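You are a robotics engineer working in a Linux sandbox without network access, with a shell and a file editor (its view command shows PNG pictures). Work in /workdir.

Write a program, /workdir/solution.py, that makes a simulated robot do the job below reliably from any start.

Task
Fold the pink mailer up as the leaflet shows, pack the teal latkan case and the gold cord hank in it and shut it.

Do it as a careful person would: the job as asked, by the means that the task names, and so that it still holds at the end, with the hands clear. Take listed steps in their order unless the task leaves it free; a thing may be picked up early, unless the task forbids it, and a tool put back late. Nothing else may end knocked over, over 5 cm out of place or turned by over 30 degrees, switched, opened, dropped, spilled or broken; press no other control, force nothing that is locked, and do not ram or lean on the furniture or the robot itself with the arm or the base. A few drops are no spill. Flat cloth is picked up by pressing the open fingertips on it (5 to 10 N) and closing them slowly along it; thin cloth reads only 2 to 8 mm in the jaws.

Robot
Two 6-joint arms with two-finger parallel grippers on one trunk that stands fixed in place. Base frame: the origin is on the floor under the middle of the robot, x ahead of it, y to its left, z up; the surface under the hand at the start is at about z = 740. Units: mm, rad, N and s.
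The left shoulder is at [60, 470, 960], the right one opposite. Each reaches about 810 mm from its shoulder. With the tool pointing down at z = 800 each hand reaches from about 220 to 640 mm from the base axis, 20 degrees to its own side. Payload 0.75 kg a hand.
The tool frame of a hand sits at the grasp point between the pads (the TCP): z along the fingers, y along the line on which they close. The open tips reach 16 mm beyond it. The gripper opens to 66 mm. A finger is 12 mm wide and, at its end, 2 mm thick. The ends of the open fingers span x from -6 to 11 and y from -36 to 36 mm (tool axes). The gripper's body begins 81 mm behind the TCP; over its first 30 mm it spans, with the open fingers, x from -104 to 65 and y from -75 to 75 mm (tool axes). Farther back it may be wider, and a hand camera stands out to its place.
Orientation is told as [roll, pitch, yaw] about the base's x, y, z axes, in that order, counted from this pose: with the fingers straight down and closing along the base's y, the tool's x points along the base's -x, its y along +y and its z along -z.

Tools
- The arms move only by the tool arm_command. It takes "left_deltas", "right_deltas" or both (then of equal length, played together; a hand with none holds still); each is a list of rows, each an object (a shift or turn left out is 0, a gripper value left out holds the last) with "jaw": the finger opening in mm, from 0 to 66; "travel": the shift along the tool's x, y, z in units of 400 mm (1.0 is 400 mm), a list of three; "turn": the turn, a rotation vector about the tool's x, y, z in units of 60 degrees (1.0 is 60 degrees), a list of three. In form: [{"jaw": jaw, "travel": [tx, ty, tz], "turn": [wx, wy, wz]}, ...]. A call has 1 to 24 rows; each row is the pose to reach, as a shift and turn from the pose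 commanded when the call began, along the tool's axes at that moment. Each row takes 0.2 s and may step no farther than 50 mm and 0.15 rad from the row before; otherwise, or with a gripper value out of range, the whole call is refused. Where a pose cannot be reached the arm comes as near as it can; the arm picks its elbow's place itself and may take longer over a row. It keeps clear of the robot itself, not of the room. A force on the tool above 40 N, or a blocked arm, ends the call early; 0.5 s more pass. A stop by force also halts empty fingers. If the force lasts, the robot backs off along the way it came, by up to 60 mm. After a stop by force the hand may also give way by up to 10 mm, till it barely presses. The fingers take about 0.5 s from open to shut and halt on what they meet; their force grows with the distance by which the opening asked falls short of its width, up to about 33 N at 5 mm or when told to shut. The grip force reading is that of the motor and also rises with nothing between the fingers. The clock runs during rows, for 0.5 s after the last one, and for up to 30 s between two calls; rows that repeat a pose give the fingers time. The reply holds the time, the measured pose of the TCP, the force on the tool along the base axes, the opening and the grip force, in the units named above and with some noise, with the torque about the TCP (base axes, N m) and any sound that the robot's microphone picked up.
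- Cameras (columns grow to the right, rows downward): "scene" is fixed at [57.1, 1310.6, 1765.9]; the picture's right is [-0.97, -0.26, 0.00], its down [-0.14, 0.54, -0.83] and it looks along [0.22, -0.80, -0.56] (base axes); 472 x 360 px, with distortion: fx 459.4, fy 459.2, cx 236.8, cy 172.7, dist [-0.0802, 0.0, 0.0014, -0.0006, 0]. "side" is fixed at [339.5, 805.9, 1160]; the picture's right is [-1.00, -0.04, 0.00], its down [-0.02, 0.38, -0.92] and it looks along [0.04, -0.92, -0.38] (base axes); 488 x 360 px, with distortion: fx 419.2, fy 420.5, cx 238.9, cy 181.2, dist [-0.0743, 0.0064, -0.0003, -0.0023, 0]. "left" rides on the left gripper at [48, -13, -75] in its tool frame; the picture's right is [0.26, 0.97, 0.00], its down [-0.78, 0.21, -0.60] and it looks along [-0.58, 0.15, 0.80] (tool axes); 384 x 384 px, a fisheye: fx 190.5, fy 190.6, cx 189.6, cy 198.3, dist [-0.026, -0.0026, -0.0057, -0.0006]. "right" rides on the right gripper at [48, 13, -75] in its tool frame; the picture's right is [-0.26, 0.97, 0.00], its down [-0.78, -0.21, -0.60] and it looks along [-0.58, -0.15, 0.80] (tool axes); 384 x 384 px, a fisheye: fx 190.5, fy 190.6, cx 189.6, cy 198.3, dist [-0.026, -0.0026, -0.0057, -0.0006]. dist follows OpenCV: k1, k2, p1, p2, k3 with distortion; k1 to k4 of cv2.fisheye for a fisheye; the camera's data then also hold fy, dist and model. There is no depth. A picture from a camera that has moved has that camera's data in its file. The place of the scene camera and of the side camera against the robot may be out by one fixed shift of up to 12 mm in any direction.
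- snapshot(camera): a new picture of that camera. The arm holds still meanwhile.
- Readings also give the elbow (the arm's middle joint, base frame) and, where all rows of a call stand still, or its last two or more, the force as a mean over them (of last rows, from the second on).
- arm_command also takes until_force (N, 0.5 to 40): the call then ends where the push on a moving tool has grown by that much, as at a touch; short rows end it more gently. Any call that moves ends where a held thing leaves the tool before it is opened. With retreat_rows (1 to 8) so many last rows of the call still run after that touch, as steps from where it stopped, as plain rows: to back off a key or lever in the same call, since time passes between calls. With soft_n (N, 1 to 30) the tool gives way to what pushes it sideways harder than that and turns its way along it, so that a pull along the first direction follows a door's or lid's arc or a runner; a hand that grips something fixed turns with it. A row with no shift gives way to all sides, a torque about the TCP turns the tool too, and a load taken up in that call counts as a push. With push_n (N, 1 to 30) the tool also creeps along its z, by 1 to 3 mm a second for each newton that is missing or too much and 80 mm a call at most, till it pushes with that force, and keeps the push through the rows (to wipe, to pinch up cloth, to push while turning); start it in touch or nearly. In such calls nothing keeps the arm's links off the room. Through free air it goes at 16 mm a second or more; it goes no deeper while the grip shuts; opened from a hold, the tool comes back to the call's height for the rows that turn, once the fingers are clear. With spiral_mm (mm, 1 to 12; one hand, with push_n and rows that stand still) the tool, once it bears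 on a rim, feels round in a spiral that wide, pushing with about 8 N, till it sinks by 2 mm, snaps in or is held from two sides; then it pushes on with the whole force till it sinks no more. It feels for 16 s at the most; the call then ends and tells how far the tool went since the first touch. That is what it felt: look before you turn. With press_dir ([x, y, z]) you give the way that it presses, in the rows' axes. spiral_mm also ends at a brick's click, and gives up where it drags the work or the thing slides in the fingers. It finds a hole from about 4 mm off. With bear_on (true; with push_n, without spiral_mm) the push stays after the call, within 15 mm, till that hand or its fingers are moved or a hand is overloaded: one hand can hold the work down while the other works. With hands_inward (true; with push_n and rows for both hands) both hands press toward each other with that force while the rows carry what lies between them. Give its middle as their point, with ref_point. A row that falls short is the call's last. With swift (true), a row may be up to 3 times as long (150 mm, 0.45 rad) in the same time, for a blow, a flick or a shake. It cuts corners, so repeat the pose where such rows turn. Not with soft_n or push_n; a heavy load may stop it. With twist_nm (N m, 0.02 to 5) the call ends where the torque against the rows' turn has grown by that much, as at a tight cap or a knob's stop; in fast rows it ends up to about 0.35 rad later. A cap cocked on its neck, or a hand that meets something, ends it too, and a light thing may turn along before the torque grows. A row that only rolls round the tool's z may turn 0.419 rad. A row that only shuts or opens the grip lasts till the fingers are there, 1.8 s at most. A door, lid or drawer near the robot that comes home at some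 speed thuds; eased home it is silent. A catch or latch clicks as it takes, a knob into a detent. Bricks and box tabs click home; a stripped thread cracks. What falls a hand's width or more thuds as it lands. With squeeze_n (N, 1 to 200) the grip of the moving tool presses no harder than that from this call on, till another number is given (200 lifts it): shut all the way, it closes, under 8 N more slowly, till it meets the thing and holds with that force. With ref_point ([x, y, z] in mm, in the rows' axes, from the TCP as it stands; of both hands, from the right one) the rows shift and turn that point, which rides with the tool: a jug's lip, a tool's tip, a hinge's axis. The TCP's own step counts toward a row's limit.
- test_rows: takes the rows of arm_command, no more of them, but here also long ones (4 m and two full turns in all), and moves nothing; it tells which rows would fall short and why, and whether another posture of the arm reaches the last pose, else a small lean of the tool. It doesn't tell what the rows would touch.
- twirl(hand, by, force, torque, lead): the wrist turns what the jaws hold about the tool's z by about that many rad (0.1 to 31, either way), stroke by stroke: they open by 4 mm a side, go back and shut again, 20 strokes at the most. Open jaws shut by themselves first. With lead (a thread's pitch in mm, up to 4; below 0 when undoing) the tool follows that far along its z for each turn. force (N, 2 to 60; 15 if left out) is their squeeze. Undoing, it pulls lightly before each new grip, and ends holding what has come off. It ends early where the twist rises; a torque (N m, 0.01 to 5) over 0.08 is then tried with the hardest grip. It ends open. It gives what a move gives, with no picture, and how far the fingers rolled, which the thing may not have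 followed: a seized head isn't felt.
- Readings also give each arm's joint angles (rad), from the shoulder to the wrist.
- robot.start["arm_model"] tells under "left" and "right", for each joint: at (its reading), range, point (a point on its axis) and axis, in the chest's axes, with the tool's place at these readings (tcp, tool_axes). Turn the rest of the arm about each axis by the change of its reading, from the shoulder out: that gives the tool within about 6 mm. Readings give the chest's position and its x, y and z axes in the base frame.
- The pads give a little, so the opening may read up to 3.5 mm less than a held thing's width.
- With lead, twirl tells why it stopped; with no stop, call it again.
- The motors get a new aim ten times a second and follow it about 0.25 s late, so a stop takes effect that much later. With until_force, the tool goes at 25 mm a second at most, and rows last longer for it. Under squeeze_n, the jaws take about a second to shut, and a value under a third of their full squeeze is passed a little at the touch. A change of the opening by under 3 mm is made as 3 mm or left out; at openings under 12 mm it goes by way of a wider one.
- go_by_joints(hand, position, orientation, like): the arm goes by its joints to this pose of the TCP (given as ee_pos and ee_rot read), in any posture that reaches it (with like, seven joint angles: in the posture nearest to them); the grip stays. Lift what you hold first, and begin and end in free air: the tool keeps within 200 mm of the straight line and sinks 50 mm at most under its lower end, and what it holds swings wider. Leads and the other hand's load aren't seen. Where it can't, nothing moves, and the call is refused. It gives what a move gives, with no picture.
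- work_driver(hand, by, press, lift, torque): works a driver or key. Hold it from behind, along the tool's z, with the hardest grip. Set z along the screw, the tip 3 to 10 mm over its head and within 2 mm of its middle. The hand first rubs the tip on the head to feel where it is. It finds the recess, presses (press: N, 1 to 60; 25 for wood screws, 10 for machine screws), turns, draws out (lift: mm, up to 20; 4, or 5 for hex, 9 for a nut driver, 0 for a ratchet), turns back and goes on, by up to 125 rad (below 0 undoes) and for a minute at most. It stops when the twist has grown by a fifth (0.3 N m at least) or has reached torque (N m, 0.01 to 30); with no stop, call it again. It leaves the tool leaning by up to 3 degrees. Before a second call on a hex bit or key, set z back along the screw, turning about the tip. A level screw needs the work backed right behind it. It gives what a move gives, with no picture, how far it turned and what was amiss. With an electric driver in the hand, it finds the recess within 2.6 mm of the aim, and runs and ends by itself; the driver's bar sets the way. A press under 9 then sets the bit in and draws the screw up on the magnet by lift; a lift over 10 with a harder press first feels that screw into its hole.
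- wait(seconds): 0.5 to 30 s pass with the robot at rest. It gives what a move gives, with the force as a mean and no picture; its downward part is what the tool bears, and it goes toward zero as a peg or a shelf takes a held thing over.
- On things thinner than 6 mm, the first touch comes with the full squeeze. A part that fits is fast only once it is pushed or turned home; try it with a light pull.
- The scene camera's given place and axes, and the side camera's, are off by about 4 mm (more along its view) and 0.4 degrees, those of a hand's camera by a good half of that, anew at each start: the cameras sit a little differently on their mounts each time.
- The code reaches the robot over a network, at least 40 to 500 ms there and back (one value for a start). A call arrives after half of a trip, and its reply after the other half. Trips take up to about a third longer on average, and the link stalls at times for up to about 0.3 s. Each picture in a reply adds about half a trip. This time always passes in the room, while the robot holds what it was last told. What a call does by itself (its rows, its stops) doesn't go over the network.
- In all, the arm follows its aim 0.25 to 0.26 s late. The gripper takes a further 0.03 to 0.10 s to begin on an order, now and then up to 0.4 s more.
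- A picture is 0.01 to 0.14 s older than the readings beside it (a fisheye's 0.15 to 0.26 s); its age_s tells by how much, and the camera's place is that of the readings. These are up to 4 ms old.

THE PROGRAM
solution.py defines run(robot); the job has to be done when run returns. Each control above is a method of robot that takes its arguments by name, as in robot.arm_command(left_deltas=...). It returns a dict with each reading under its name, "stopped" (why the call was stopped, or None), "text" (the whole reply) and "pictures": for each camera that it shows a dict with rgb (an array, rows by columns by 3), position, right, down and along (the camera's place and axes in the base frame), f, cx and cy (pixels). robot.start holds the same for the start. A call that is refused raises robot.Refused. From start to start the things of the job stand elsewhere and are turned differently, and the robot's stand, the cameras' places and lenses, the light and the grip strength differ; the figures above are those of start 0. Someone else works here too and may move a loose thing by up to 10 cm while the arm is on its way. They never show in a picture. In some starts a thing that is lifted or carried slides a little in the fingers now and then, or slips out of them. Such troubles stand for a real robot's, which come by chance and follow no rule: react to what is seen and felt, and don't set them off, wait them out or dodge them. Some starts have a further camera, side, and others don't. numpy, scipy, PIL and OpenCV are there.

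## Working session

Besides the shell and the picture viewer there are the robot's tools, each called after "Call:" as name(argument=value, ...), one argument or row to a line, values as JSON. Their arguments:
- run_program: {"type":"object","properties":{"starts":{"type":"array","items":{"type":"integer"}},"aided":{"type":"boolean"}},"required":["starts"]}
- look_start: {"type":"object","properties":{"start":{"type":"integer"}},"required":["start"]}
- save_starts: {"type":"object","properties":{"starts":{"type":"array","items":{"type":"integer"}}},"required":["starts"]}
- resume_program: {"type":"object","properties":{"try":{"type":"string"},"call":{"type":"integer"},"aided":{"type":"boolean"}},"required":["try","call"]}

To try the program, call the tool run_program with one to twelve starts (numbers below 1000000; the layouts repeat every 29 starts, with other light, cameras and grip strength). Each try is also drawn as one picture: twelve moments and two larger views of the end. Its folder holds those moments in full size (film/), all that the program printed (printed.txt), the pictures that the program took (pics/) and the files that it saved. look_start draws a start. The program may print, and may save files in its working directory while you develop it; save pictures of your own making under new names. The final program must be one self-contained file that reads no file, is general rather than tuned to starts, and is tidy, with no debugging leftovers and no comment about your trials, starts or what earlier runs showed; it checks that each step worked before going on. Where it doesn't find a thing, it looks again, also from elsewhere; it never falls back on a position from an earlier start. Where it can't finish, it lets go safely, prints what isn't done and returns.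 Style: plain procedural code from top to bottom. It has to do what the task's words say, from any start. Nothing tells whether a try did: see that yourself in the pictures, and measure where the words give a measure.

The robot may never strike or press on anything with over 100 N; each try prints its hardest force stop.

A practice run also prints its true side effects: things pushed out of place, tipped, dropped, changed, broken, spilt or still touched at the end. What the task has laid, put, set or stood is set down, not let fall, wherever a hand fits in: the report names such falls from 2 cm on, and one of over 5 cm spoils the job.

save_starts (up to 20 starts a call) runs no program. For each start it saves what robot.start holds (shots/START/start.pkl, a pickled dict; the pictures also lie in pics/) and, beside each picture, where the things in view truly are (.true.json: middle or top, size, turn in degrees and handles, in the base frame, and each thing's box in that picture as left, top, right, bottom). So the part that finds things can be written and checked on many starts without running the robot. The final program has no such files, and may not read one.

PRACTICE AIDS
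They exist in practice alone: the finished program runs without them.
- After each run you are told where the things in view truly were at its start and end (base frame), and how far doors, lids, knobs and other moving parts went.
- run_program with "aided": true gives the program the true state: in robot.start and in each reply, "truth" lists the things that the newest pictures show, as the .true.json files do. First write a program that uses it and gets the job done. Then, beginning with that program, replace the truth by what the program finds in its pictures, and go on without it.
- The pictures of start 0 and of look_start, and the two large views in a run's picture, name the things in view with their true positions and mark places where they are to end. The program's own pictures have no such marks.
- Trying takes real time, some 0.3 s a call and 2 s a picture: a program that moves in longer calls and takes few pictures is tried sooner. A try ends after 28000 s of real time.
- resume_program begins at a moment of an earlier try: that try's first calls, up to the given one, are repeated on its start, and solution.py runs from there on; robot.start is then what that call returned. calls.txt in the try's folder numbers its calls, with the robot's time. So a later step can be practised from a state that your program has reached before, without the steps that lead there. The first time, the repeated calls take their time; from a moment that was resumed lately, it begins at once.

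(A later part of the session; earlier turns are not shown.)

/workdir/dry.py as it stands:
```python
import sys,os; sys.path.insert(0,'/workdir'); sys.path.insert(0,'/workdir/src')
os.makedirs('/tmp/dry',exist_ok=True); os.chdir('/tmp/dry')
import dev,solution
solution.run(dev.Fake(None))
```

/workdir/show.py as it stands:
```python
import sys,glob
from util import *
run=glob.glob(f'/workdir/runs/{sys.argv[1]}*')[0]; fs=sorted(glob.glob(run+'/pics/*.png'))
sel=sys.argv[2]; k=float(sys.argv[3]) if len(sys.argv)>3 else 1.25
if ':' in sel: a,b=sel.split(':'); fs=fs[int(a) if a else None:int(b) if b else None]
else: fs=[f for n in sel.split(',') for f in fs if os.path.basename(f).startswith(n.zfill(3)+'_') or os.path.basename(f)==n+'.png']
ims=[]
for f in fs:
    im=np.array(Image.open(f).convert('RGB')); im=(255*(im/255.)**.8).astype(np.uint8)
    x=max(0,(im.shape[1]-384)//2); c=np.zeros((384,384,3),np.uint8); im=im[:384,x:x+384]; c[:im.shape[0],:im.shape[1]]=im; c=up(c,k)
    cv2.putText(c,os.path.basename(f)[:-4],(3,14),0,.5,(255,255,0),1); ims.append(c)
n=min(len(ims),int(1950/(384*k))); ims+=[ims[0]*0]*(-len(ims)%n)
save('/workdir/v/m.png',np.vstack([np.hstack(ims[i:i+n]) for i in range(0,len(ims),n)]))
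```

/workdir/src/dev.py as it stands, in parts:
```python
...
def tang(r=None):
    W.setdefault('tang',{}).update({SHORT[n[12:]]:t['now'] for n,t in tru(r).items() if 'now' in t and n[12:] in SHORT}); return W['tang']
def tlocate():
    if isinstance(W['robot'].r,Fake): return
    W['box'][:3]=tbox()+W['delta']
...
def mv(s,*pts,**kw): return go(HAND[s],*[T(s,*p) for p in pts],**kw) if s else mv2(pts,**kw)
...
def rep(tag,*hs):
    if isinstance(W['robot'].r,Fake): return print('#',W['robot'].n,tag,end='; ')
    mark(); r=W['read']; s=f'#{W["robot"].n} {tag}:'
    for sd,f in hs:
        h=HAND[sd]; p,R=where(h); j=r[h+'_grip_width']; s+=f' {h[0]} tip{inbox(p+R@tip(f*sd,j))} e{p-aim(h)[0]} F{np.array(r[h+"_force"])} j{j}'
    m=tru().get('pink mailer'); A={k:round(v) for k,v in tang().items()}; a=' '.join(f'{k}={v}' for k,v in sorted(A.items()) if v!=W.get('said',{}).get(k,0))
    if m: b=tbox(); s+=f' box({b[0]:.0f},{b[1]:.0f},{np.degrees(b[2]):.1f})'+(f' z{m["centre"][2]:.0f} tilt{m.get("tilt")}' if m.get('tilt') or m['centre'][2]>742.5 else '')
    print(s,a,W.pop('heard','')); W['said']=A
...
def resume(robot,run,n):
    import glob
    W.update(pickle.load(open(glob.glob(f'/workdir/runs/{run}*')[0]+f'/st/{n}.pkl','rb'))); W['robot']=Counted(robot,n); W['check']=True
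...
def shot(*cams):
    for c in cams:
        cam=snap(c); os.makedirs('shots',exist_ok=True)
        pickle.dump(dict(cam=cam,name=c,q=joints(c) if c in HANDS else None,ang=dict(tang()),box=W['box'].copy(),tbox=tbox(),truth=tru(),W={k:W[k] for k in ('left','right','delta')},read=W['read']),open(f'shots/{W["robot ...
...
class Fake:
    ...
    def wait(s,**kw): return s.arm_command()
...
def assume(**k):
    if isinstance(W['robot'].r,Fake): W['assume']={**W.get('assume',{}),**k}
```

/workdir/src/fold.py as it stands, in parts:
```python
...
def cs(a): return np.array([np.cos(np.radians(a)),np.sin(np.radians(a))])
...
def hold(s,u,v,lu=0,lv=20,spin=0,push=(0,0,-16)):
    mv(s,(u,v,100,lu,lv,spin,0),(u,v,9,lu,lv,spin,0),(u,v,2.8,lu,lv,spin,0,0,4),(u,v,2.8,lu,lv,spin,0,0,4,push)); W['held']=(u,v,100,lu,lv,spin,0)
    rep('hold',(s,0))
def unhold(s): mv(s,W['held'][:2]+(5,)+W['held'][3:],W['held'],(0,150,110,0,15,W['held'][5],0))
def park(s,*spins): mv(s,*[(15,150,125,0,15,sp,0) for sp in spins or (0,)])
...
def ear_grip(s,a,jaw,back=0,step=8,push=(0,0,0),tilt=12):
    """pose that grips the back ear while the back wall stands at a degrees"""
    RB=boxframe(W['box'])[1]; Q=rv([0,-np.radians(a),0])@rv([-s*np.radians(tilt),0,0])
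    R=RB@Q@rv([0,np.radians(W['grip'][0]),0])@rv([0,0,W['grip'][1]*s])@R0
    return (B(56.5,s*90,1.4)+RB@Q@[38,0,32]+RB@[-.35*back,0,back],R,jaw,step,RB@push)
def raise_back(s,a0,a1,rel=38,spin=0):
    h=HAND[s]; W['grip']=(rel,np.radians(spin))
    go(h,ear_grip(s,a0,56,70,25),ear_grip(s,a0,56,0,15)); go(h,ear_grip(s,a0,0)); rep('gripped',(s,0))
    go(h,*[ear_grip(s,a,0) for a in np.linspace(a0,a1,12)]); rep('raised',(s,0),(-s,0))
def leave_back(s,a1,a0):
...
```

Call:
resume_program(
  try="027_start18",
  call=120,
  aided=true,
)

```text
start 18: the program ran to its end; ended at 539 s after 15 calls; force stops 0; side effects: order box left inner is still touched; picture: runs/053_start18/film.png
truly, at the start (base frame, mm): pink mailer middle [314.0, 49.0, 741.0], turned -91.0 degrees; teal latkan case middle [396.0, 345.0, 749.0], turned 25.0 degrees; pink mailer inside top [318.0, 49.0, 743.0], turned -91.0 degrees; gold cord hank middle [410.0, -287.0, 748.0], turned -156.0 degrees; pink mailer left back ear middle [404.0, 162.0, 741.0], turned to 0.0 degrees (shut 90.0, open 0.0); pink mailer left outer wall middle [317.0, 174.0, 741.0], turned to -0.0 degrees (shut 90.0, open 0.0); pink mailer left wall top middle [318.0, 209.0, 741.0], turned to 0.0 degrees (shut 90.0, open 0.0); pink mailer left inner wall middle [319.0, 243.0, 741.0], turned to 0.0 degrees (shut 90.0, open 0.0); pink mailer left lid wing middle [492.0, 150.0, 741.0], turned to 0.0 degrees (shut 90.0, open 0.0); pink mailer back wall middle [402.0, 47.0, 741.0], turned to -0.0 degrees (shut 90.0, open 0.0); pink mailer left front ear middle [231.0, 166.0, 741.0], turned to -0.0 degrees (shut 90.0, open 0.0); pink mailer lid middle [489.0, 45.0, 741.0], turned to -0.0 degrees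 (shut 90.0, open 0.0); pink mailer right outer wall middle [311.0, -76.0, 741.0], turned to -0.0 degrees (shut 90.0, open 0.0); pink mailer right wall top middle [310.0, -111.0, 741.0], turned to 0.0 degrees (shut 90.0, open 0.0); pink mailer right front ear middle [225.0, -64.0, 741.0], turned to -0.0 degrees (shut 90.0, open 0.0); pink mailer right inner wall middle [309.0, -145.0, 741.0], turned to 0.0 degrees (shut 90.0, open 0.0)
truly, at the end (base frame, mm): pink mailer middle [374.0, -4.0, 751.0], turned -92.0 degrees; teal latkan case middle [396.0, 345.0, 749.0], turned 25.0 degrees; pink mailer inside top [378.0, -4.0, 751.0], turned -92.0 degrees; gold cord hank middle [410.0, -287.0, 748.0], turned -156.0 degrees; pink mailer right inner wall middle [374.0, -162.0, 788.0], turned to 13.6 degrees (shut 90.0, open 0.0); pink mailer left inner wall middle [385.0, 160.0, 787.0], turned to 10.9 degrees (shut 90.0, open 0.0); pink mailer left wall top middle [379.0, 154.0, 754.0], turned to 68.5 degrees (shut 90.0, open 0.0); pink mailer right wall top middle [369.0, -161.0, 754.0], turned to 75.9 degrees (shut 90.0, open 0.0); pink mailer left outer wall middle [378.0, 121.0, 751.0], turned to 0.4 degrees (shut 90.0, open 0.0); pink mailer right outer wall middle [370.0, -128.0, 751.0], turned to 0.0 degrees (shut 90.0, open 0.0); pink mailer right front ear middle [338.0, -88.0, 791.0], turned to 99.7 degrees (shut 90.0, open 0.0); pink mailer left front ear middle [344.0, 83.0, 791.0], turned to 100.0 degrees (shut 90.0, open 0.0); pink mailer left back ear middle [451.0, 83.0, 776.0], turned to 91.6 degrees (shut 90.0, open 0.0); pink mailer right back ear middle [446.0, -99.0, 776.0], turned to 83.3 degrees (shut 90.0, open 0.0); pink mailer front wall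 middle [316.0, -2.0, 791.0], turned to 78.4 degrees (shut 90.0, open 0.0); pink mailer left lid wing middle [543.0, 96.0, 784.0], turned to 0.0 degrees (shut 90.0, open 0.0)
truly, parts that move: pink mailer left back ear turns from 90 (shut) to 0 (open) degrees: 0 at the start, 0 to 91.6 on the way, 91.6 at the end; pink mailer left outer wall turns from 90 (shut) to 0 (open) degrees: -0 at the start, -0 to 9.2 on the way, 0.4 at the end; pink mailer left wall top turns from 90 (shut) to 0 (open) degrees: 0 at the start, -0.5 to 121.6 on the way, 68.5 at the end; pink mailer left inner wall turns from 90 (shut) to 0 (open) degrees: 0 at the start, 0 to 65.8 on the way, 10.9 at the end; pink mailer left lid wing turns from 90 (shut) to 0 (open) degrees: 0 at the start, 0 to 0 on the way, 0 at the end; pink mailer back wall turns from 90 (shut) to 0 (open) degrees: -0 at the start, -0 to 30.2 on the way, 30.2 at the end; pink mailer left front ear turns from 90 (shut) to 0 (open) degrees: -0 at the start, -0 to 100.4 on the way, 100 at the end; pink mailer lid turns from 90 (shut) to 0 (open) degrees: -0 at the start, -0 to -0 on the way, -0 at the end
#121 push: l tip[  8.3 223.1   1.9] e[2.4 1.  2.1] F[-1.4 12.9 -0.7] j32.1 r tip[   5.7 -221.2    1. ] e[-0.2  0.9  1.1] F[ -2.6 -12.5  -2.7] j32.1 box(370,-1,-3.0)  
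#122 lifted: l tip[  6.9 194.   53.5] e[1.  1.9 1.3] F[-3.2  8.4  5.6] j30.9 r tip[   6.1 -193.6   53.1] e[ 0.1 -1.6  0.8] F[-5.3 -8.1  6.7] j30.9 box(370,-1,-3.0) innerL=49 innerR=50 topL=10 topR=8 
#123 free: box(371,-2,-2.0) innerL=18 innerR=18 topL=0 topR=0 
#125 planted: l tip[  6.1 170.6   0.5] e[ 0.1  1.1 -0.4] F[ 4.4 -2.1 23.4] j28.2 r tip[   6.3 -170.5    0. ] e[ 0.4 -1.1 -0.9] F[ 5.1  1.5 19.7] j27.9 box(372,-3,-2.0) innerL=60 innerR=59 topL=13 topR=14 
#126 lean4: l tip[  6.3 164.1   1.1] e[ 0.5  1.7 -0.3] F[-4.4 13.5 21.3] j20.7 r tip[   6.2 -163.3    0.7] e[ 0.4 -1.5 -0.8] F[ -3.3 -12.   20.3] j19.5 box(371,-3,-3.0) innerL=66 innerR=66 topL=14 
#127 lean-3: l tip[  6.  163.5   4. ] e[0.1 1.7 0.1] F[-5.2 13.5 21.2] j20.4 r tip[   6.1 -163.7    2.9] e[ 0.2 -2.5 -0.9] F[ -5.7 -12.9  20.9] j19.5 box(371,-3,-3.0) topL=23 topR=21 
#128 lean-10: l tip[  6.  160.9   6.7] e[0.  0.9 0.6] F[-4.8 14.5 19.9] j18.3 r tip[   6.8 -163.1    5.8] e[ 0.7 -2.7 -0.3] F[ -3.6 -15.7  20.2] j19.2 box(371,-3,-3.0) innerL=59 topL=43 topR=29 
#129 lean-17: l tip[  7.  158.3   8.4] e[1.  1.2 0.9] F[-2.4 18.3 20.1] j16.2 r tip[   6.7 -160.3    7.5] e[ 0.7 -3.1 -0.1] F[ -5.1 -19.2  19.5] j16.5 box(371,-3,-3.0) innerL=48 innerR=60 topL=67 topR=49 
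#130 lean-23: l tip[  7.3 153.5   8.8] e[ 1.2 -0.   1.1] F[-1.2 21.  18.6] j12.9 r tip[   6.5 -151.1    7.8] e[0.5 2.4 0.1] F[ -2.1 -19.3  17.7] j12.9 box(371,-3,-2.5) innerL=28 innerR=3 topL=101 topR=126 
#131 dwell: l tip[  7.7 152.    8.6] e[ 1.5 -0.9  1.2] F[-0.1 18.5 18.6] j11.1 r tip[   6.4 -150.4    8. ] e[0.3 3.  0.3] F[ -0.1 -17.5  17.8] j12.6 box(371,-3,-2.5) innerL=6 innerR=1 topL=122 topR=128 
STOPPED stopped in row 1 (left hand): the held thing left the tool; the comman
#135 open: l tip[  7.8 171.9  39.8] e[ 1.6 -3.6  4.2] F[ 3.2 -4.8 -1.8] j34.5 r tip[   7.7 -171.4   39.4] e[1.7 3.7 3.9] F[ 3.   3.8 -2.2] j33.9 box(374,-4,-2.0) z751 tilt9 innerL=11 innerR=14 topL=69 topR=76
```

```bash
cd /workdir
cat >> src/fold.py <<'E'
def raise_outer(s,u=0,lu=0,last=88,dwell=12):
    def P(xz,F=(0,0),st=6,lv=42): return (u,93.3+xz[0],xz[1]+1.4,lu,lv,0,0,0,st,(0,*F))
    mv(s,P((100,100),st=25),P((76,6),st=25),P((76,1),st=4),P((65,1),(-4,0),4)); rep('push',(s,0),(-s,0))
    path=[P(65*cs(a)-np.interp(a,[10,40,80],[0,5,18])*cs(68)+[0,np.interp(a,[0,10],[1,0])],-np.interp(a,[0,45,90],[5,3,3])*cs(max(a-60,0)*0),8) for a in (2,4,7,*range(10,last+1,6))]
    mv(s,*path); rep('raised',(s,0),(-s,0)); W['robot'].wait(seconds=dwell)
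    mv(s,*[p[:9] for p in path[::-2][:4]],P((75,35),st=12),P((100,100),st=25)); tlocate(); rep('free')
E
cat > solution.py <<'E'
import sys; sys.path.insert(0,'/workdir/src')
from fold import *
def run(robot):
    resume(robot,'053',131); u=6; LR=((1,1),(-1,1))
    Q=lambda v,z,lv,j,F=0,H=0,st=6:(u,v,z,0,lv,0,j,-1,st,(0,-H,-F))
    mv(0,Q(142,2.8,-23,14,10,0),Q(140,2.8,-15,28,6),Q(138,3,-5,44,2),Q(136,8,2,54)); mv(0,Q(136,30,5,56,st=15),Q(136,100,5,56,st=25)); tlocate(); rep('open',*LR)
    assume(innerL=12,innerR=12,topL=70,topR=70)
    park(1); hold(-1,12,34,0,18,0,(0,-2,-15)); raise_outer(1); assume(outerL=49); unhold(-1)
    if tang()['outerL']<20 and not isinstance(robot,Fake): return
    park(-1,0,-90,-179); mv(1,(-15,150,160,0,5,0,0),(-15,50,150,0,0,0,0))
    hold(1,-20,48,0,0,0,(0,0,-11)); mv(1,(-20,48,2.8,-17,2,0,0,0,4,(-2,0,-11))); raise_back(-1,30,92,52,-179); assume(back=88); shot('side')
E
python3 dry.py | grep -E "near|Error"
```

```text
   near at #144 of 11 rows: {'l rail-innerL': (1, 10)}
   near at #145 of 3 rows: {'l rail-innerL': (-5, 2)}
   near at #148 of 12 rows: {'hands rail': (6, 11), 'r fing-fearR': (0, 11)}
```

```bash
cd /workdir && python3 - <<'E'
p='/workdir/src/fold.py'; s=open(p).read()
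s=s.replace("go(h,*[ear_grip(s,a,0) for a in np.linspace(a0,a1,12)]); rep('raised',(s,0),(-s,0))","go(h,ear_grip(s,a0,0,0,8,(0,0,-push)),*[ear_grip(s,a,0,0,8,(-push/4,0,-push)) for a in np.linspace(a0,a1,12)]); rep('raised',(s,0),(-s,0))").replace("def raise_back(s,a0,a1,rel=38,spin=0):","def raise_back(s,a0,a1,rel=38,spin=0,push=0):")
s=s.replace("RB@push)","RB@np.array(push))")
open(p,'w').write(s)
E
cat > solution.py <<'E'
import sys; sys.path.insert(0,'/workdir/src')
from fold import *
def run(robot):
    resume(robot,'053',131); u=6; LR=((1,1),(-1,1))
    Q=lambda v,z,lv,j,F=0,H=0,st=6:(u,v,z,0,lv,0,j,-1,st,(0,-H,-F))
    mv(0,Q(142,2.8,-23,14,10,0),Q(140,2.8,-15,28,6),Q(138,3,-5,44,2),Q(136,8,2,54)); mv(0,Q(136,30,5,56,st=15),Q(136,100,5,56,st=25)); tlocate(); rep('open',*LR)
    assume(innerL=12,innerR=12,topL=70,topR=70)
    park(1); hold(-1,12,34,0,18,0,(0,-2,-15)); raise_outer(1); assume(outerL=49); unhold(-1)
    if tang()['outerL']<20 and not isinstance(robot,Fake): return
    park(-1,0,-90,-179)
    raise_back(-1,30,89,52,-179,10); assume(back=88); tlocate(); shot('side')
E
python3 dry.py | grep -E "near|Error"
```

```text
(no output)
```

Call:
resume_program(
  try="053_start18",
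  call=131,
  aided=true,
)

```text
start 18: the program ran to its end; ended at 590 s after 15 calls; force stops 0; side effects: order box right back ear is still touched; picture: runs/054_start18/film.png
truly, at the start (base frame, mm): pink mailer middle [314.0, 49.0, 741.0], turned -91.0 degrees; teal latkan case middle [396.0, 345.0, 749.0], turned 25.0 degrees; pink mailer inside top [318.0, 49.0, 743.0], turned -91.0 degrees; gold cord hank middle [410.0, -287.0, 748.0], turned -156.0 degrees; pink mailer left back ear middle [404.0, 162.0, 741.0], turned to 0.0 degrees (shut 90.0, open 0.0); pink mailer left outer wall middle [317.0, 174.0, 741.0], turned to -0.0 degrees (shut 90.0, open 0.0); pink mailer left wall top middle [318.0, 209.0, 741.0], turned to 0.0 degrees (shut 90.0, open 0.0); pink mailer left inner wall middle [319.0, 243.0, 741.0], turned to 0.0 degrees (shut 90.0, open 0.0); pink mailer left lid wing middle [492.0, 150.0, 741.0], turned to 0.0 degrees (shut 90.0, open 0.0); pink mailer back wall middle [402.0, 47.0, 741.0], turned to -0.0 degrees (shut 90.0, open 0.0); pink mailer left front ear middle [231.0, 166.0, 741.0], turned to -0.0 degrees (shut 90.0, open 0.0); pink mailer lid middle [489.0, 45.0, 741.0], turned to -0.0 degrees (shut 90.0, open 0.0); pink mailer right outer wall middle [311.0, -76.0, 741.0], turned to -0.0 degrees (shut 90.0, open 0.0); pink mailer right wall top middle [310.0, -111.0, 741.0], turned to 0.0 degrees (shut 90.0, open 0.0); pink mailer right front ear middle [225.0, -64.0, 741.0], turned to -0.0 degrees (shut 90.0, open 0.0); pink mailer right inner wall middle [309.0, -145.0, 741.0], turned to 0.0 degrees (shut 90.0, open 0.0)
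truly, at the end (base frame, mm): pink mailer middle [369.0, -10.0, 742.0], turned -95.0 degrees; teal latkan case middle [396.0, 345.0, 749.0], turned 25.0 degrees; pink mailer inside top [373.0, -10.0, 743.0], turned -95.0 degrees; gold cord hank middle [410.0, -287.0, 748.0], turned -156.0 degrees; pink mailer right back ear middle [395.0, -107.0, 773.0], turned to 78.4 degrees (shut 90.0, open 0.0); pink mailer right outer wall middle [359.0, -135.0, 742.0], turned to 0.7 degrees (shut 90.0, open 0.0); pink mailer right inner wall middle [356.0, -163.0, 780.0], turned to 21.5 degrees (shut 90.0, open 0.0); pink mailer right front ear middle [318.0, -92.0, 779.0], turned to 98.3 degrees (shut 90.0, open 0.0); pink mailer right wall top middle [356.0, -167.0, 746.0], turned to 75.7 degrees (shut 90.0, open 0.0); pink mailer right lid wing middle [425.0, -120.0, 859.0], turned to 0.0 degrees (shut 90.0, open 0.0); pink mailer back wall middle [427.0, -15.0, 773.0], turned to 85.8 degrees (shut 90.0, open 0.0); pink mailer left wall top middle [379.0, 113.0, 799.0], turned to 65.3 degrees (shut 90.0, open 0.0); pink mailer left inner wall middle [377.0, 89.0, 823.0], turned to 10.1 degrees (shut 90.0, open 0.0); pink mailer lid middle [434.0, -15.0, 859.0], turned to -0.2 degrees (shut 90.0, open 0.0); pink mailer left lid wing middle [442.0, 90.0, 859.0], turned to 0.0 degrees (shut 90.0, open 0.0); pink mailer left outer wall middle [378.0, 99.0, 769.0], turned to 59.4 degrees (shut 90.0, open 0.0)
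truly, parts that move: pink mailer left back ear turns from 90 (shut) to 0 (open) degrees: 0 at the start, 0 to 106 on the way, 102.7 at the end; pink mailer left outer wall turns from 90 (shut) to 0 (open) degrees: -0 at the start, -0 to 104 on the way, 59.4 at the end; pink mailer left wall top turns from 90 (shut) to 0 (open) degrees: 0 at the start, -0.5 to 121.6 on the way, 65.3 at the end; pink mailer left inner wall turns from 90 (shut) to 0 (open) degrees: 0 at the start, 0 to 65.8 on the way, 10.1 at the end; pink mailer left lid wing turns from 90 (shut) to 0 (open) degrees: 0 at the start, 0 to 0 on the way, 0 at the end; pink mailer back wall turns from 90 (shut) to 0 (open) degrees: -0 at the start, -0 to 85.8 on the way, 85.8 at the end; pink mailer left front ear turns from 90 (shut) to 0 (open) degrees: -0 at the start, -0 to 149.7 on the way, 100.3 at the end; pink mailer lid turns from 90 (shut) to 0 (open) degrees: -0 at the start, -0.2 to -0 on the way, -0.2 at the end
#133 open: l tip[  7.9 195.4  92.3] e[ 1.2  2.2 -3.1] F[-0.6  0.5 -2.4] j54.3 r tip[   8.  -191.8   95.4] e[ 1.4 -1.5  0.1] F[-0.7 -0.5 -1.3] j57.0 box(370,-4,-2.0) innerL=10 innerR=22 topL=66 topR=76 
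#135 hold: r tip[  8.6 -33.9   2.2] e[-3.4  0.2 -0.6] F[-0.2 -0.4 22.4] j0.0 box(370,-3,-2.3) fearR=99 
#136 push: l tip[  2.3 159.3   1.2] e[ 2.2  0.9 -1.2] F[-2.8  9.9  2.8] j0.0 r tip[  8.6 -34.    2.2] e[-3.3  0.1 -0.6] F[-1.2 -3.5 27.2] j0.0 box(370,-3,-2.3) outerL=2 topL=70 
#137 raised: l tip[ 3.  82.  61.7] e[ 2.7 -6.6 11.8] F[-3.6  5.1 11.3] j0.0 r tip[  9.9 -35.    2.1] e[-2.2 -0.9 -0.7] F[-1.3 -3.6 26.6] j0.0 box(372,-5,-2.8) bearL=104 fearL=150 fearR=98 front=73 outerL=102 topL=66 
#139 free: box(372,-5,-2.8) bearL=103 fearL=100 front=69 outerL=60 topL=65 
#144 gripped: r tip[ 74.5 -94.8  27.9] e[ 4.7 -0.9 -3. ] F[-5.7 -5.   0.9] j1.8 box(373,-11,-3.0) z744 tilt3 bearR=79 

   near at #145 of 14 rows: {'r fing-fearR': (-1, 13)}
#145 raised: r tip[ 39.  -96.9  27.8] e[ 1.1 -2.6 -0.1] F[ 1.  -1.9 16.6] j1.8 l tip[ -8.8 196.7 102.5] e[-4.3  2.6  1.1] F[ 1.3 -1.1 -0.8] j0.0 box(369,-10,-5.0) back=86 outerL=59 outerR=1
```

```bash
cd /workdir
python3 - <<'E'
p='/workdir/src/fold.py'; s=open(p).read()
i=s.index('def raise_outer')
s=s[:i]+'''def raise_outer(s,u=0,lu=0,last=78,dwell=10):
    def P(xz,F=(0,0),st=6,lv=42): return (u,93.3+xz[0],xz[1]+1.4,lu,lv,0,0,0,st,(0,*F))
    mv(s,P((100,100),st=25),P((76,6),st=25),P((76,1),st=4),P((65,1),(-4,0),4)); rep('push',(s,0),(-s,0))
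    path=[P(63*cs(a)+[np.interp(a,[0,50],[2,4]),np.interp(a,[0,10,50],[1,-1,-6])],(-np.interp(a,[0,45,70],[5,3,1.5]),0),8) for a in (2,4,7,*range(last%6+6,last+1,6))]
    mv(s,*path); rep('raised',(s,0),(-s,0)); W['robot'].wait(seconds=dwell)
    mv(s,*[p[:9] for p in path[::-2][:4]],P((75,35),st=12),P((100,100),st=25)); tlocate(); rep('free')
def roll(s,a0):
    P=wall_pose; C=63*cs(a0)+6.9*cs(a0+70)+[0,1.4]
    mv(s,P(*C+[60,70],45,50,f=-1,st=25),P(*C+[30,40],45,50,f=-1,st=20),*[P(*C+40*cs(b),45,50,f=-1,st=8) for b in range(82,156,12)]); rep('straddle',(s,1))
    mv(s,P(30,42,45,52),P(12,45,45,56),P(3.5,44,45,58)); rep('upright',(s,1))
    mv(s,P(3.5,38,38,62),P(3.5,33,30,62),P(3.5,32,22,62)); rep('over',(s,1))
    mv(s,*[P(np.interp(j,[20,56],[1.5,3]),32,22,j) for j in range(56,23,-4)]); rep('hooked',(s,1)); assume(**{'outer'+'RL'[s>0]:90,'top'+'RL'[s>0]:80,'inner'+'RL'[s>0]:80})
'''
open(p,'w').write(s)
E
cat > solution.py <<'E'
import sys; sys.path.insert(0,'/workdir/src')
from fold import *
def run(robot):
    resume(robot,'054',135); s=1; P=wall_pose
    raise_outer(1); assume(outerL=44); unhold(-1)
    park(-1,0,-90,-179)
    raise_back(-1,30,92,52,-179,10); assume(back=88); tlocate()
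    roll(1,44)
    for z,lv,j in ((30,15,19),(29,8,14),(28,3,10),(28,3,0)):
        mv(s,*[P(1,z,lv,j)]*3); rep('pinch',(s,1))
    shot('side')
    for lv,F in ((-2,8),(-8,12),(-14,15)):
        if W.get('clicks',0): break
        mv(s,*[P(-2,28,lv,0,(0,-F),0)]*2); rep('rock',(s,0))
E
python3 dry.py | grep -E "near|Error"
```

```text
   near at #145 of 14 rows: {'r fing-fearR': (-1, 13)}
   near at #150 of 4 rows: {'l d405-wingL': (1, 0)}
   near at #155 of 3 rows: {'l fing-topL': (0, 0)}
   near at #157 of 3 rows: {'l fing-topL': (0, 0)}
```

Call:
resume_program(
  try="054_start18",
  call=135,
  aided=true,
)

```text
start 18: the program ran to its end; ended at 617 s after 25 calls; force stops 0; side effects: order box right back ear is still touched; order box left side is still touched; order box left inner is still touched; order box right front ear is still touched; picture: runs/055_start18/film.png
truly, at the start (base frame, mm): pink mailer middle [314.0, 49.0, 741.0], turned -91.0 degrees; teal latkan case middle [396.0, 345.0, 749.0], turned 25.0 degrees; pink mailer inside top [318.0, 49.0, 743.0], turned -91.0 degrees; gold cord hank middle [410.0, -287.0, 748.0], turned -156.0 degrees; pink mailer left back ear middle [404.0, 162.0, 741.0], turned to 0.0 degrees (shut 90.0, open 0.0); pink mailer left outer wall middle [317.0, 174.0, 741.0], turned to -0.0 degrees (shut 90.0, open 0.0); pink mailer left wall top middle [318.0, 209.0, 741.0], turned to 0.0 degrees (shut 90.0, open 0.0); pink mailer left inner wall middle [319.0, 243.0, 741.0], turned to 0.0 degrees (shut 90.0, open 0.0); pink mailer left lid wing middle [492.0, 150.0, 741.0], turned to 0.0 degrees (shut 90.0, open 0.0); pink mailer back wall middle [402.0, 47.0, 741.0], turned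 to -0.0 degrees (shut 90.0, open 0.0); pink mailer left front ear middle [231.0, 166.0, 741.0], turned to -0.0 degrees (shut 90.0, open 0.0); pink mailer lid middle [489.0, 45.0, 741.0], turned to -0.0 degrees (shut 90.0, open 0.0); pink mailer right outer wall middle [311.0, -76.0, 741.0], turned to -0.0 degrees (shut 90.0, open 0.0); pink mailer right wall top middle [310.0, -111.0, 741.0], turned to 0.0 degrees (shut 90.0, open 0.0); pink mailer right front ear middle [225.0, -64.0, 741.0], turned to -0.0 degrees (shut 90.0, open 0.0); pink mailer right inner wall middle [309.0, -145.0, 741.0], turned to 0.0 degrees (shut 90.0, open 0.0)
truly, at the end (base frame, mm): pink mailer middle [365.0, -10.0, 741.0], turned -94.0 degrees; teal latkan case middle [396.0, 345.0, 749.0], turned 25.0 degrees; pink mailer inside top [369.0, -10.0, 743.0], turned -94.0 degrees; gold cord hank middle [410.0, -287.0, 748.0], turned -156.0 degrees; pink mailer right back ear middle [394.0, -107.0, 775.0], turned to 78.9 degrees (shut 90.0, open 0.0); pink mailer left front ear middle [336.0, 82.0, 775.0], turned to 90.0 degrees (shut 90.0, open 0.0); pink mailer left wall top middle [371.0, 79.0, 806.0], turned to 72.5 degrees (shut 90.0, open 0.0); pink mailer left inner wall middle [371.0, 77.0, 775.0], turned to 107.7 degrees (shut 90.0, open 0.0); pink mailer left outer wall middle [371.0, 83.0, 773.0], turned to 90.4 degrees (shut 90.0, open 0.0); pink mailer right outer wall middle [355.0, -135.0, 742.0], turned to 0.9 degrees (shut 90.0, open 0.0); pink mailer left back ear middle [407.0, 77.0, 775.0], turned to 90.0 degrees (shut 90.0, open 0.0); pink mailer right inner wall middle [353.0, -163.0, 780.0], turned to 21.4 degrees (shut 90.0, open 0.0); pink mailer right front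 ear middle [322.0, -93.0, 775.0], turned to 98.8 degrees (shut 90.0, open 0.0); pink mailer right wall top middle [353.0, -167.0, 746.0], turned to 75.7 degrees (shut 90.0, open 0.0); pink mailer right lid wing middle [429.0, -120.0, 859.0], turned to 0.0 degrees (shut 90.0, open 0.0); pink mailer front wall middle [304.0, -5.0, 772.0], turned to 82.3 degrees (shut 90.0, open 0.0)
truly, parts that move: pink mailer left back ear turns from 90 (shut) to 0 (open) degrees: 0 at the start, 0 to 91.6 on the way, 90 at the end; pink mailer left outer wall turns from 90 (shut) to 0 (open) degrees: -0 at the start, -0 to 90.4 on the way, 90.4 at the end; pink mailer left wall top turns from 90 (shut) to 0 (open) degrees: 0 at the start, 0 to 121.6 on the way, 72.5 at the end; pink mailer left inner wall turns from 90 (shut) to 0 (open) degrees: 0 at the start, 0 to 111.1 on the way, 107.7 at the end; pink mailer left lid wing turns from 90 (shut) to 0 (open) degrees: 0 at the start, 0 to 0 on the way, 0 at the end; pink mailer back wall turns from 90 (shut) to 0 (open) degrees: -0 at the start, -0 to 83.4 on the way, 82.3 at the end; pink mailer left front ear turns from 90 (shut) to 0 (open) degrees: -0 at the start, -0 to 100.1 on the way, 90 at the end; pink mailer lid turns from 90 (shut) to 0 (open) degrees: -0 at the start, -0.2 to -0 on the way, -0.2 at the end
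.6] F[-1.4 -3.  27.1] j0.0 box(370,-3,-2.3) fearR=99 outerL=2 topL=70 
#137 raised: l tip[  2.  109.2  61.3] e[ 1.8 -1.2  4.2] F[-3.4  4.3  3.3] j0.0 r tip[  8.8 -34.2   2.1] e[-3.2 -0.1 -0.6] F[-1.5 -3.5 27.1] j0.0 box(370,-4,-2.7) outerL=78 topL=68 
#139 free: box(370,-4,-2.7) outerL=43 topL=67 
#144 gripped: r tip[ 74.2 -95.3  28.7] e[ 4.4 -1.3 -2.2] F[-6.2 -4.7  1.3] j1.8 box(372,-10,-3.0) z745 tilt3 bearR=79 

   near at #145 of 14 rows: {'r fing-fearR': (-1, 13)}
#145 raised: r tip[ 39.8 -95.9  28.9] e[ 3.3 -1.8  2.1] F[ 7.   1.1 16.1] j2.1 l tip[ -6.9 195.4 102.2] e[-3.9  2.4  0.8] F[ 1.4 -0.4 -2.5] j0.0 box(368,-8,-4.2) back=83 fearR=100 front=80 outerR=1 
#146 straddle: l tip[-13.7 141.   41.4] e[13.4  5.1  7.5] F[-4.9 20.  18.2] j49.8 box(367,-10,-4.0) back=82 bearR=80 innerL=14 outerL=42 topL=83 
#147 upright: l tip[-28.4  98.9  42.7] e[ 1.6  1.3 -1. ] F[-2.1  4.5  2.5] j59.1 box(366,-10,-3.8) innerL=11 outerL=85 topL=68 
#148 over: l tip[-30.   95.4  33.5] e[-0.1 -1.3  1.7] F[-1.3  3.6  3. ] j62.1 box(366,-10,-3.8) innerL=32 outerL=89 topL=72 
STOPPED stopped in row 9 (left hand): the held thing left the tool; the comman
#150 hooked: l tip[-30.4  94.9  32.7] e[-0.4 -0.4  0.9] F[ 1.3 -1.9  0.2] j24.9 box(365,-9,-3.7) bearL=90 fearL=89 front=81 innerL=80 innerR=21 outerL=88 topL=73 
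STOPPED stopped in row 4 (left hand): the held thing left the tool; the comman
#152 pinch: l tip[-29.7  93.1  35.1] e[ 0.1 -1.1  5.1] F[-4.3  6.1  0. ] j18.9 box(365,-10,-3.8) bearL=89 fearL=90 front=82 innerL=88 outerL=89 topL=74 
STOPPED stopped in row 4 (left hand): the held thing left the tool; the comman
#154 pinch: l tip[-28.5  92.6  34.9] e[ 1.4 -1.1  5.8] F[-3.1  7.1  0.7] j12.6 box(365,-11,-4.0) fearL=89 innerL=98 
#155 pinch: l tip[-28.6  91.9  35.7] e[ 1.  -3.6  7.9] F[-5.9  6.7  1.4] j12.9 box(365,-11,-4.0)  

   near at #156 of 3 rows: {'l fing-topL': (0, 0)}
#156 pinch: l tip[-28.8  92.2  35.4] e[ 0.4 -7.3  7.8] F[ 1.  -7.5  0.3] j11.1 box(365,-11,-4.0) fearL=90 innerL=103 outerL=90 topL=71 

   near at #158 of 3 rows: {'l fing-topL': (-1, 0)}
#158 rock: l tip[-28.4  88.9  35.7] e[ 1.3 -2.4  7.7] F[-4.6  8.4 13. ] j8.4 box(364,-10,-4.0) bearL=90 bearR=79 fearR=99 innerL=111 topL=69 
#159 rock: l tip[-28.1  89.6  34.6] e[ 1.7 -1.7  6.7] F[-3.3  8.  15.8] j9.3 box(364,-10,-4.0) innerL=109 topL=72 

   near at #160 of 3 rows: {'l fing-topL': (-1, 2)}
#160 rock: l tip[-28.1  90.5  34.4] e[ 1.8 -0.9  6.4] F[-4.6 11.  18.3] j12.6 box(364,-10,-4.0) innerL=108
```

```bash
cd /workdir; cat src/model.py; python3 show.py 055 -1: 2.5; sed -n 1,3p runs/055*/printed.txt | cut -c1-200
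```

```text
import numpy as np, cv2
from kin import rv, Rot
HALF=1.3
def build():
    P={}
    def add(n,par,piv,ax,poly): P[n]=dict(parent=par,pivot=np.array([*piv,0.]),axis=np.array([*ax,0.]),poly=np.array([[u,v,0.] for u,v in poly]))
    def sym(h): return h+[(u,-v) for u,v in h[::-1]]
    add('base',None,(0,0),(0,1),sym([(-56.5,93.3),(56.5,93.3)]))
    add('front','base',(-56.5,0),(0,1),sym([(-109,3),(-112,8),(-118.5,10.5),(-118.5,90),(-56.5,90)]))
    add('back','base',(56.5,0),(0,-1),sym([(56.5,90),(119.4,90)]))
    add('lid','back',(119.4,0),(0,-1),sym([(119.4,82),(229,82)]))
    add('tuck','lid',(229,0),(0,-1),sym([(229,77),(266,77),(276,74.3),(283,67),(285.5,57)]))
    for s,k in ((1,'L'),(-1,'R')):
        def side(n,par,v,poly): add(n+k,par if par in P else par+k,(0,s*v),(s,0),[(a,s*b) for a,b in poly])
        side('fear','front',90,[(-60,90),(-117,90),(-117,116),(-102,141),(-60,141)])
        side('bear','back',90,[(60,90),(118,90),(118,116),(102.5,141),(60,141)])
        side('outer','base',93.3,[(-56.5,93.3),(56.5,93.3),(56.5,156.3),(-56.5,156.3)])
        side('top','outer',156.3,[(-53.5,156.3),(53.5,156.3),(53.5,163.2),(-53.5,163.2)])
        side('inner','top',163.2,[(-53.5,163.2),(53.5,163.2),(51,223),(-51,223)])
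        side('wing','lid',82,[(123.5,82),(221.5,82),(204,135),(170,135),(153,125),(139,113),(129,99)])
    return P
PANELS=build()
def frames(ang):
    F={}
    for n,p in PANELS.items():
        if p['parent'] is None: F[n]=(np.eye(3),np.zeros(3)); continue
        R,t=F[p['parent']]; Q=rv(p['axis']*np.radians(ang.get(n,0.)))
        F[n]=(R@Q,t+R@(p['pivot']-Q@p['pivot']))
    return F
def lens(cam,X):
    x,y,z=X[...,0],X[...,1],X[...,2]; k=cam['dist']
    if cam['model']=='fisheye':
        r=np.hypot(x,y)+1e-9; th=np.minimum(np.arctan2(r,z),1.45); t2=th*th
        s=th*(1+t2*(k[0]+t2*(k[1]+t2*(k[2]+t2*k[3]))))/r; a,b=x*s,y*s
    else:
        z=np.maximum(z,1e-3); a,b=x/z,y/z; r2=np.minimum(a*a+b*b,1.5); g=1+r2*(k[0]+r2*(k[1]+r2*k[4]))
        a,b=a*g+2*k[2]*a*b+k[3]*(r2+2*a*a), b*g+k[2]*(r2+2*b*b)+2*k[3]*a*b
    return np.stack([cam['f']*a+cam['cx'],cam['fy']*b+cam['cy']],-1)
def campose(cam): return np.array(cam['position'],float), Rot.from_matrix(np.array([cam['right'],cam['down'],cam['along']]).T).as_matrix()
def outline(step=5):
    X=[];N=[]
    for n,p in PANELS.items():
        Q=p['poly']; sg=np.sign(np.cross(Q,np.roll(Q,-1,0))[:,2].sum())
        for a,b in zip(Q,np.roll(Q,-1,0)):
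            L=np.linalg.norm(b-a); k=max(1,int(L/step)); nn=sg*np.cross((b-a)/L,[0,0,1])
            for i in range(k):
                x=a+(b-a)*(i+.5)/k
                if not any(cv2.pointPolygonTest(o['poly'][:,:2].astype(np.float32),tuple((x+nn*d)[:2]),False)>=0 for o in PANELS.values() for d in (1,4.5)):
                    X.append(x);N.append(nn)
    return np.array(X),np.array(N)
OX,ON=outline()
def samp(img,p): return cv2.remap(img,p[...,0].astype(np.float32),p[...,1].astype(np.float32),cv2.INTER_LINEAR)
def fitflat(cam,c,R,ranges=(24,16,10,6,4,3,3)):
    """camera pose (c,R) in box frame"""
    im=cv2.GaussianBlur(cam['rgb'].astype(np.float32),(0,0),.7)
    pk=(im[...,0]*.6+im[...,2]*.4-im[...,1]); br=im.max(2)
    X=OX+[0,0,HALF]
    for W in ranges:
        f=lambda c,R,X:lens(cam,(X-c)@R)
        p=f(c,R,X); t=f(c,R,X+np.cross(ON,[0,0,1]))-p; n=np.c_[t[:,1],-t[:,0]]; n/=np.linalg.norm(n,axis=1,keepdims=True)
        n*=np.sign(((f(c,R,X+ON)-p)*n).sum(1))[:,None]
        s=np.arange(-W-3,W+3.01,.5); Q=p[:,None]+s[:,None]*n[:,None]
        a=samp(pk,Q); b=samp(br,Q)
        g=(a[:,:-4]-a[:,4:])/(b[:,:-4]+b[:,4:]+1)*2
        g=g[:,4:-4]; ok=(np.minimum(b[:,:-12],b[:,12:])>55)&(b[:,12:]>.6*b[:,:-12]); g=g*ok
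        i=np.clip(g.argmax(1),1,g.shape[1]-2); r=np.arange(len(i)); g0,g1,g2=g[r,i-1],g[r,i],g[r,i+1]
        d=-W+.5*(i+np.clip(.5*(g0-g2)/np.minimum(g0-2*g1+g2,-1e-6),-1,1)); use=(g1>.06)&(g0>0)&(g2>0)
        tg=((p*n).sum(1)+d)[use]; Xu=X[use]; nu=n[use]
        for it in range(4):
            res=lambda c,R:(f(c,R,Xu)*nu).sum(1)-tg
            e=res(c,R); J=np.array([res(c+v[:3],rv(v[3:]/200)@R)-e for v in np.eye(6)*.1]).T/.1
            w=1/(1+(e/(W/6))**2); H=J.T@(J*w[:,None])+np.eye(6)*(.002*W); dx=-np.linalg.solve(H,J.T@(w*e))
            c=c+dx[:3];R=rv(dx[3:]/200)@R
    return c,R,np.median(np.abs(e)),(np.abs(e)<1).sum()
#136 push: l tip[  2.3 159.3   1.2] e[ 2.2  0.9 -1.2] F[-3.2  9.1  3. ] j0.0 r tip[  8.6 -34.    2.2] e[-3.3  0.1 -0.6] F[-1.4 -3.  27.1] j0.0 box(370,-3,-2.3) fearR=99 outerL=2 topL=70 
#137 raised: l tip[  2.  109.2  61.3] e[ 1.8 -1.2  4.2] F[-3.4  4.3  3.3] j0.0 r tip[  8.8 -34.2   2.1] e[-3.2 -0.1 -0.6] F[-1.5 -3.5 27.1] j0.0 box(370,-4,-2.7) outerL=78 topL=68 
#139 free: box(370,-4,-2.7) outerL=43 topL=67 
```

View /workdir/v/m.png

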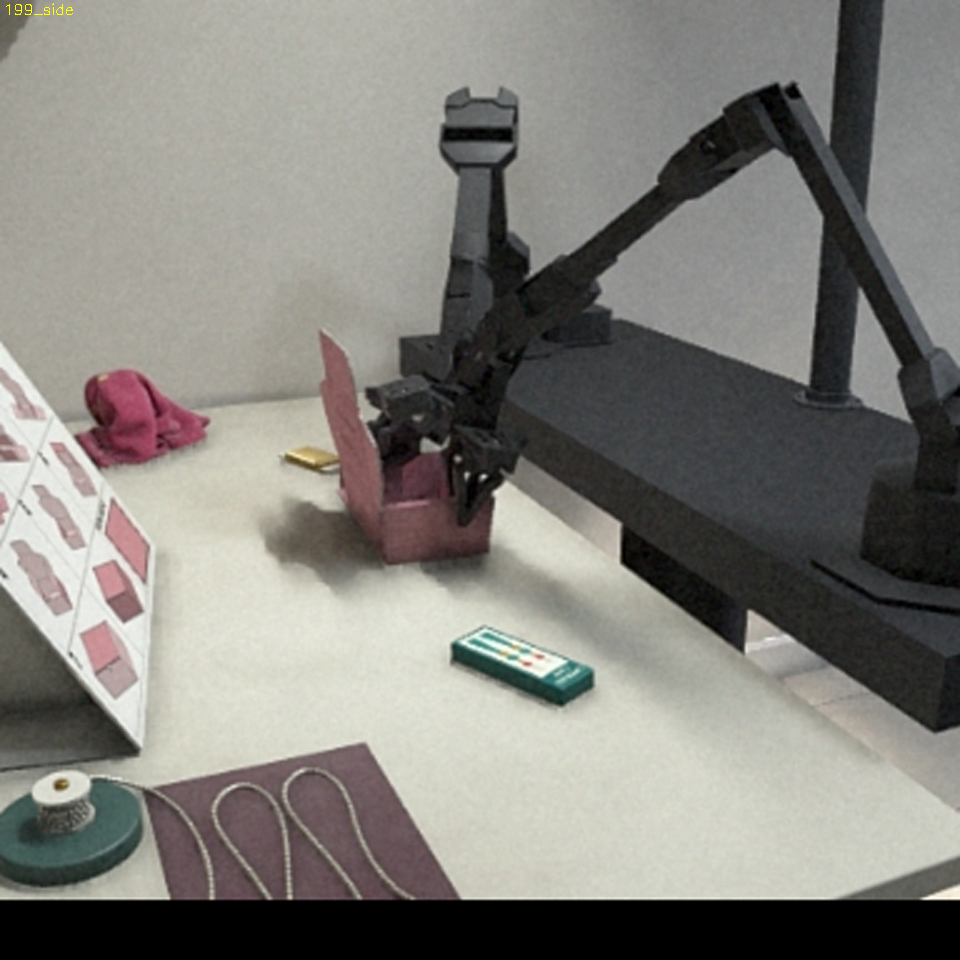

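```bash
cd /workdir
python3 - <<'E'
p='/workdir/src/fold.py'; s=open(p).read()
s=s.replace("(-push/4,0,-push)","(0,0,-push)")
s=s.replace("""P=wall_pose; C=63*cs(a0)+6.9*cs(a0+70)+[0,1.4]
    mv(s,P(*C+[60,70],45,50,f=-1,st=25),P(*C+[30,40],45,50,f=-1,st=20),*[P(*C+40*cs(b),45,50,f=-1,st=8) for b in range(82,156,12)]); rep('straddle',(s,1))
    mv(s,P(30,42,45,52),P(12,45,45,56),P(3.5,44,45,58)); rep('upright',(s,1))""","""P=wall_pose
    mv(s,P(110,90,45,60,st=25),P(88,32,45,60,st=20),P(44,31,45,60,st=8)); rep('straddle',(s,1))
    mv(s,P(30,40,45,60),P(12,45,45,60),P(3.5,44,45,60)); rep('upright',(s,1))""")
open(p,'w').write(s)
E
cat > solution.py <<'E'
import sys; sys.path.insert(0,'/workdir/src')
from fold import *
def run(robot):
    resume(robot,'055',139); s=1; P=wall_pose; tlocate(); assume(outerL=44); unhold(-1)
    park(-1,0,-90,-179)
    raise_back(-1,30,88,60,-179,12); assume(back=88)
    a=88
    for i in range(3):
        e=88-{**tang(),**W.get('assume',{})}['back']
        if abs(e)<1.5: break
        a+=e; go('right',ear_grip(-1,a,0,0,8,(0,0,-12))); rep('trim',(-1,0))
    tlocate(); roll(1,44)
    for z,lv,j in ((30,15,19),(29,8,14),(28,3,10),(28,3,0)):
        mv(s,*[P(1,z,lv,j)]*3); rep('pinch',(s,1))
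    for lv,F in ((-2,8),(-8,12),(-14,15)):
        if W.get('clicks',0): break
        mv(s,*[P(-2,28,lv,0,(0,-F),0)]*2); rep('rock',(s,0))
E
python3 dry.py | grep -E "near|Error"
```

```text
   near at #150 of 4 rows: {'l d405-wingL': (1, 0)}
   near at #154 of 3 rows: {'l fing-topL': (0, 0)}
   near at #156 of 3 rows: {'l fing-topL': (0, 0)}
```

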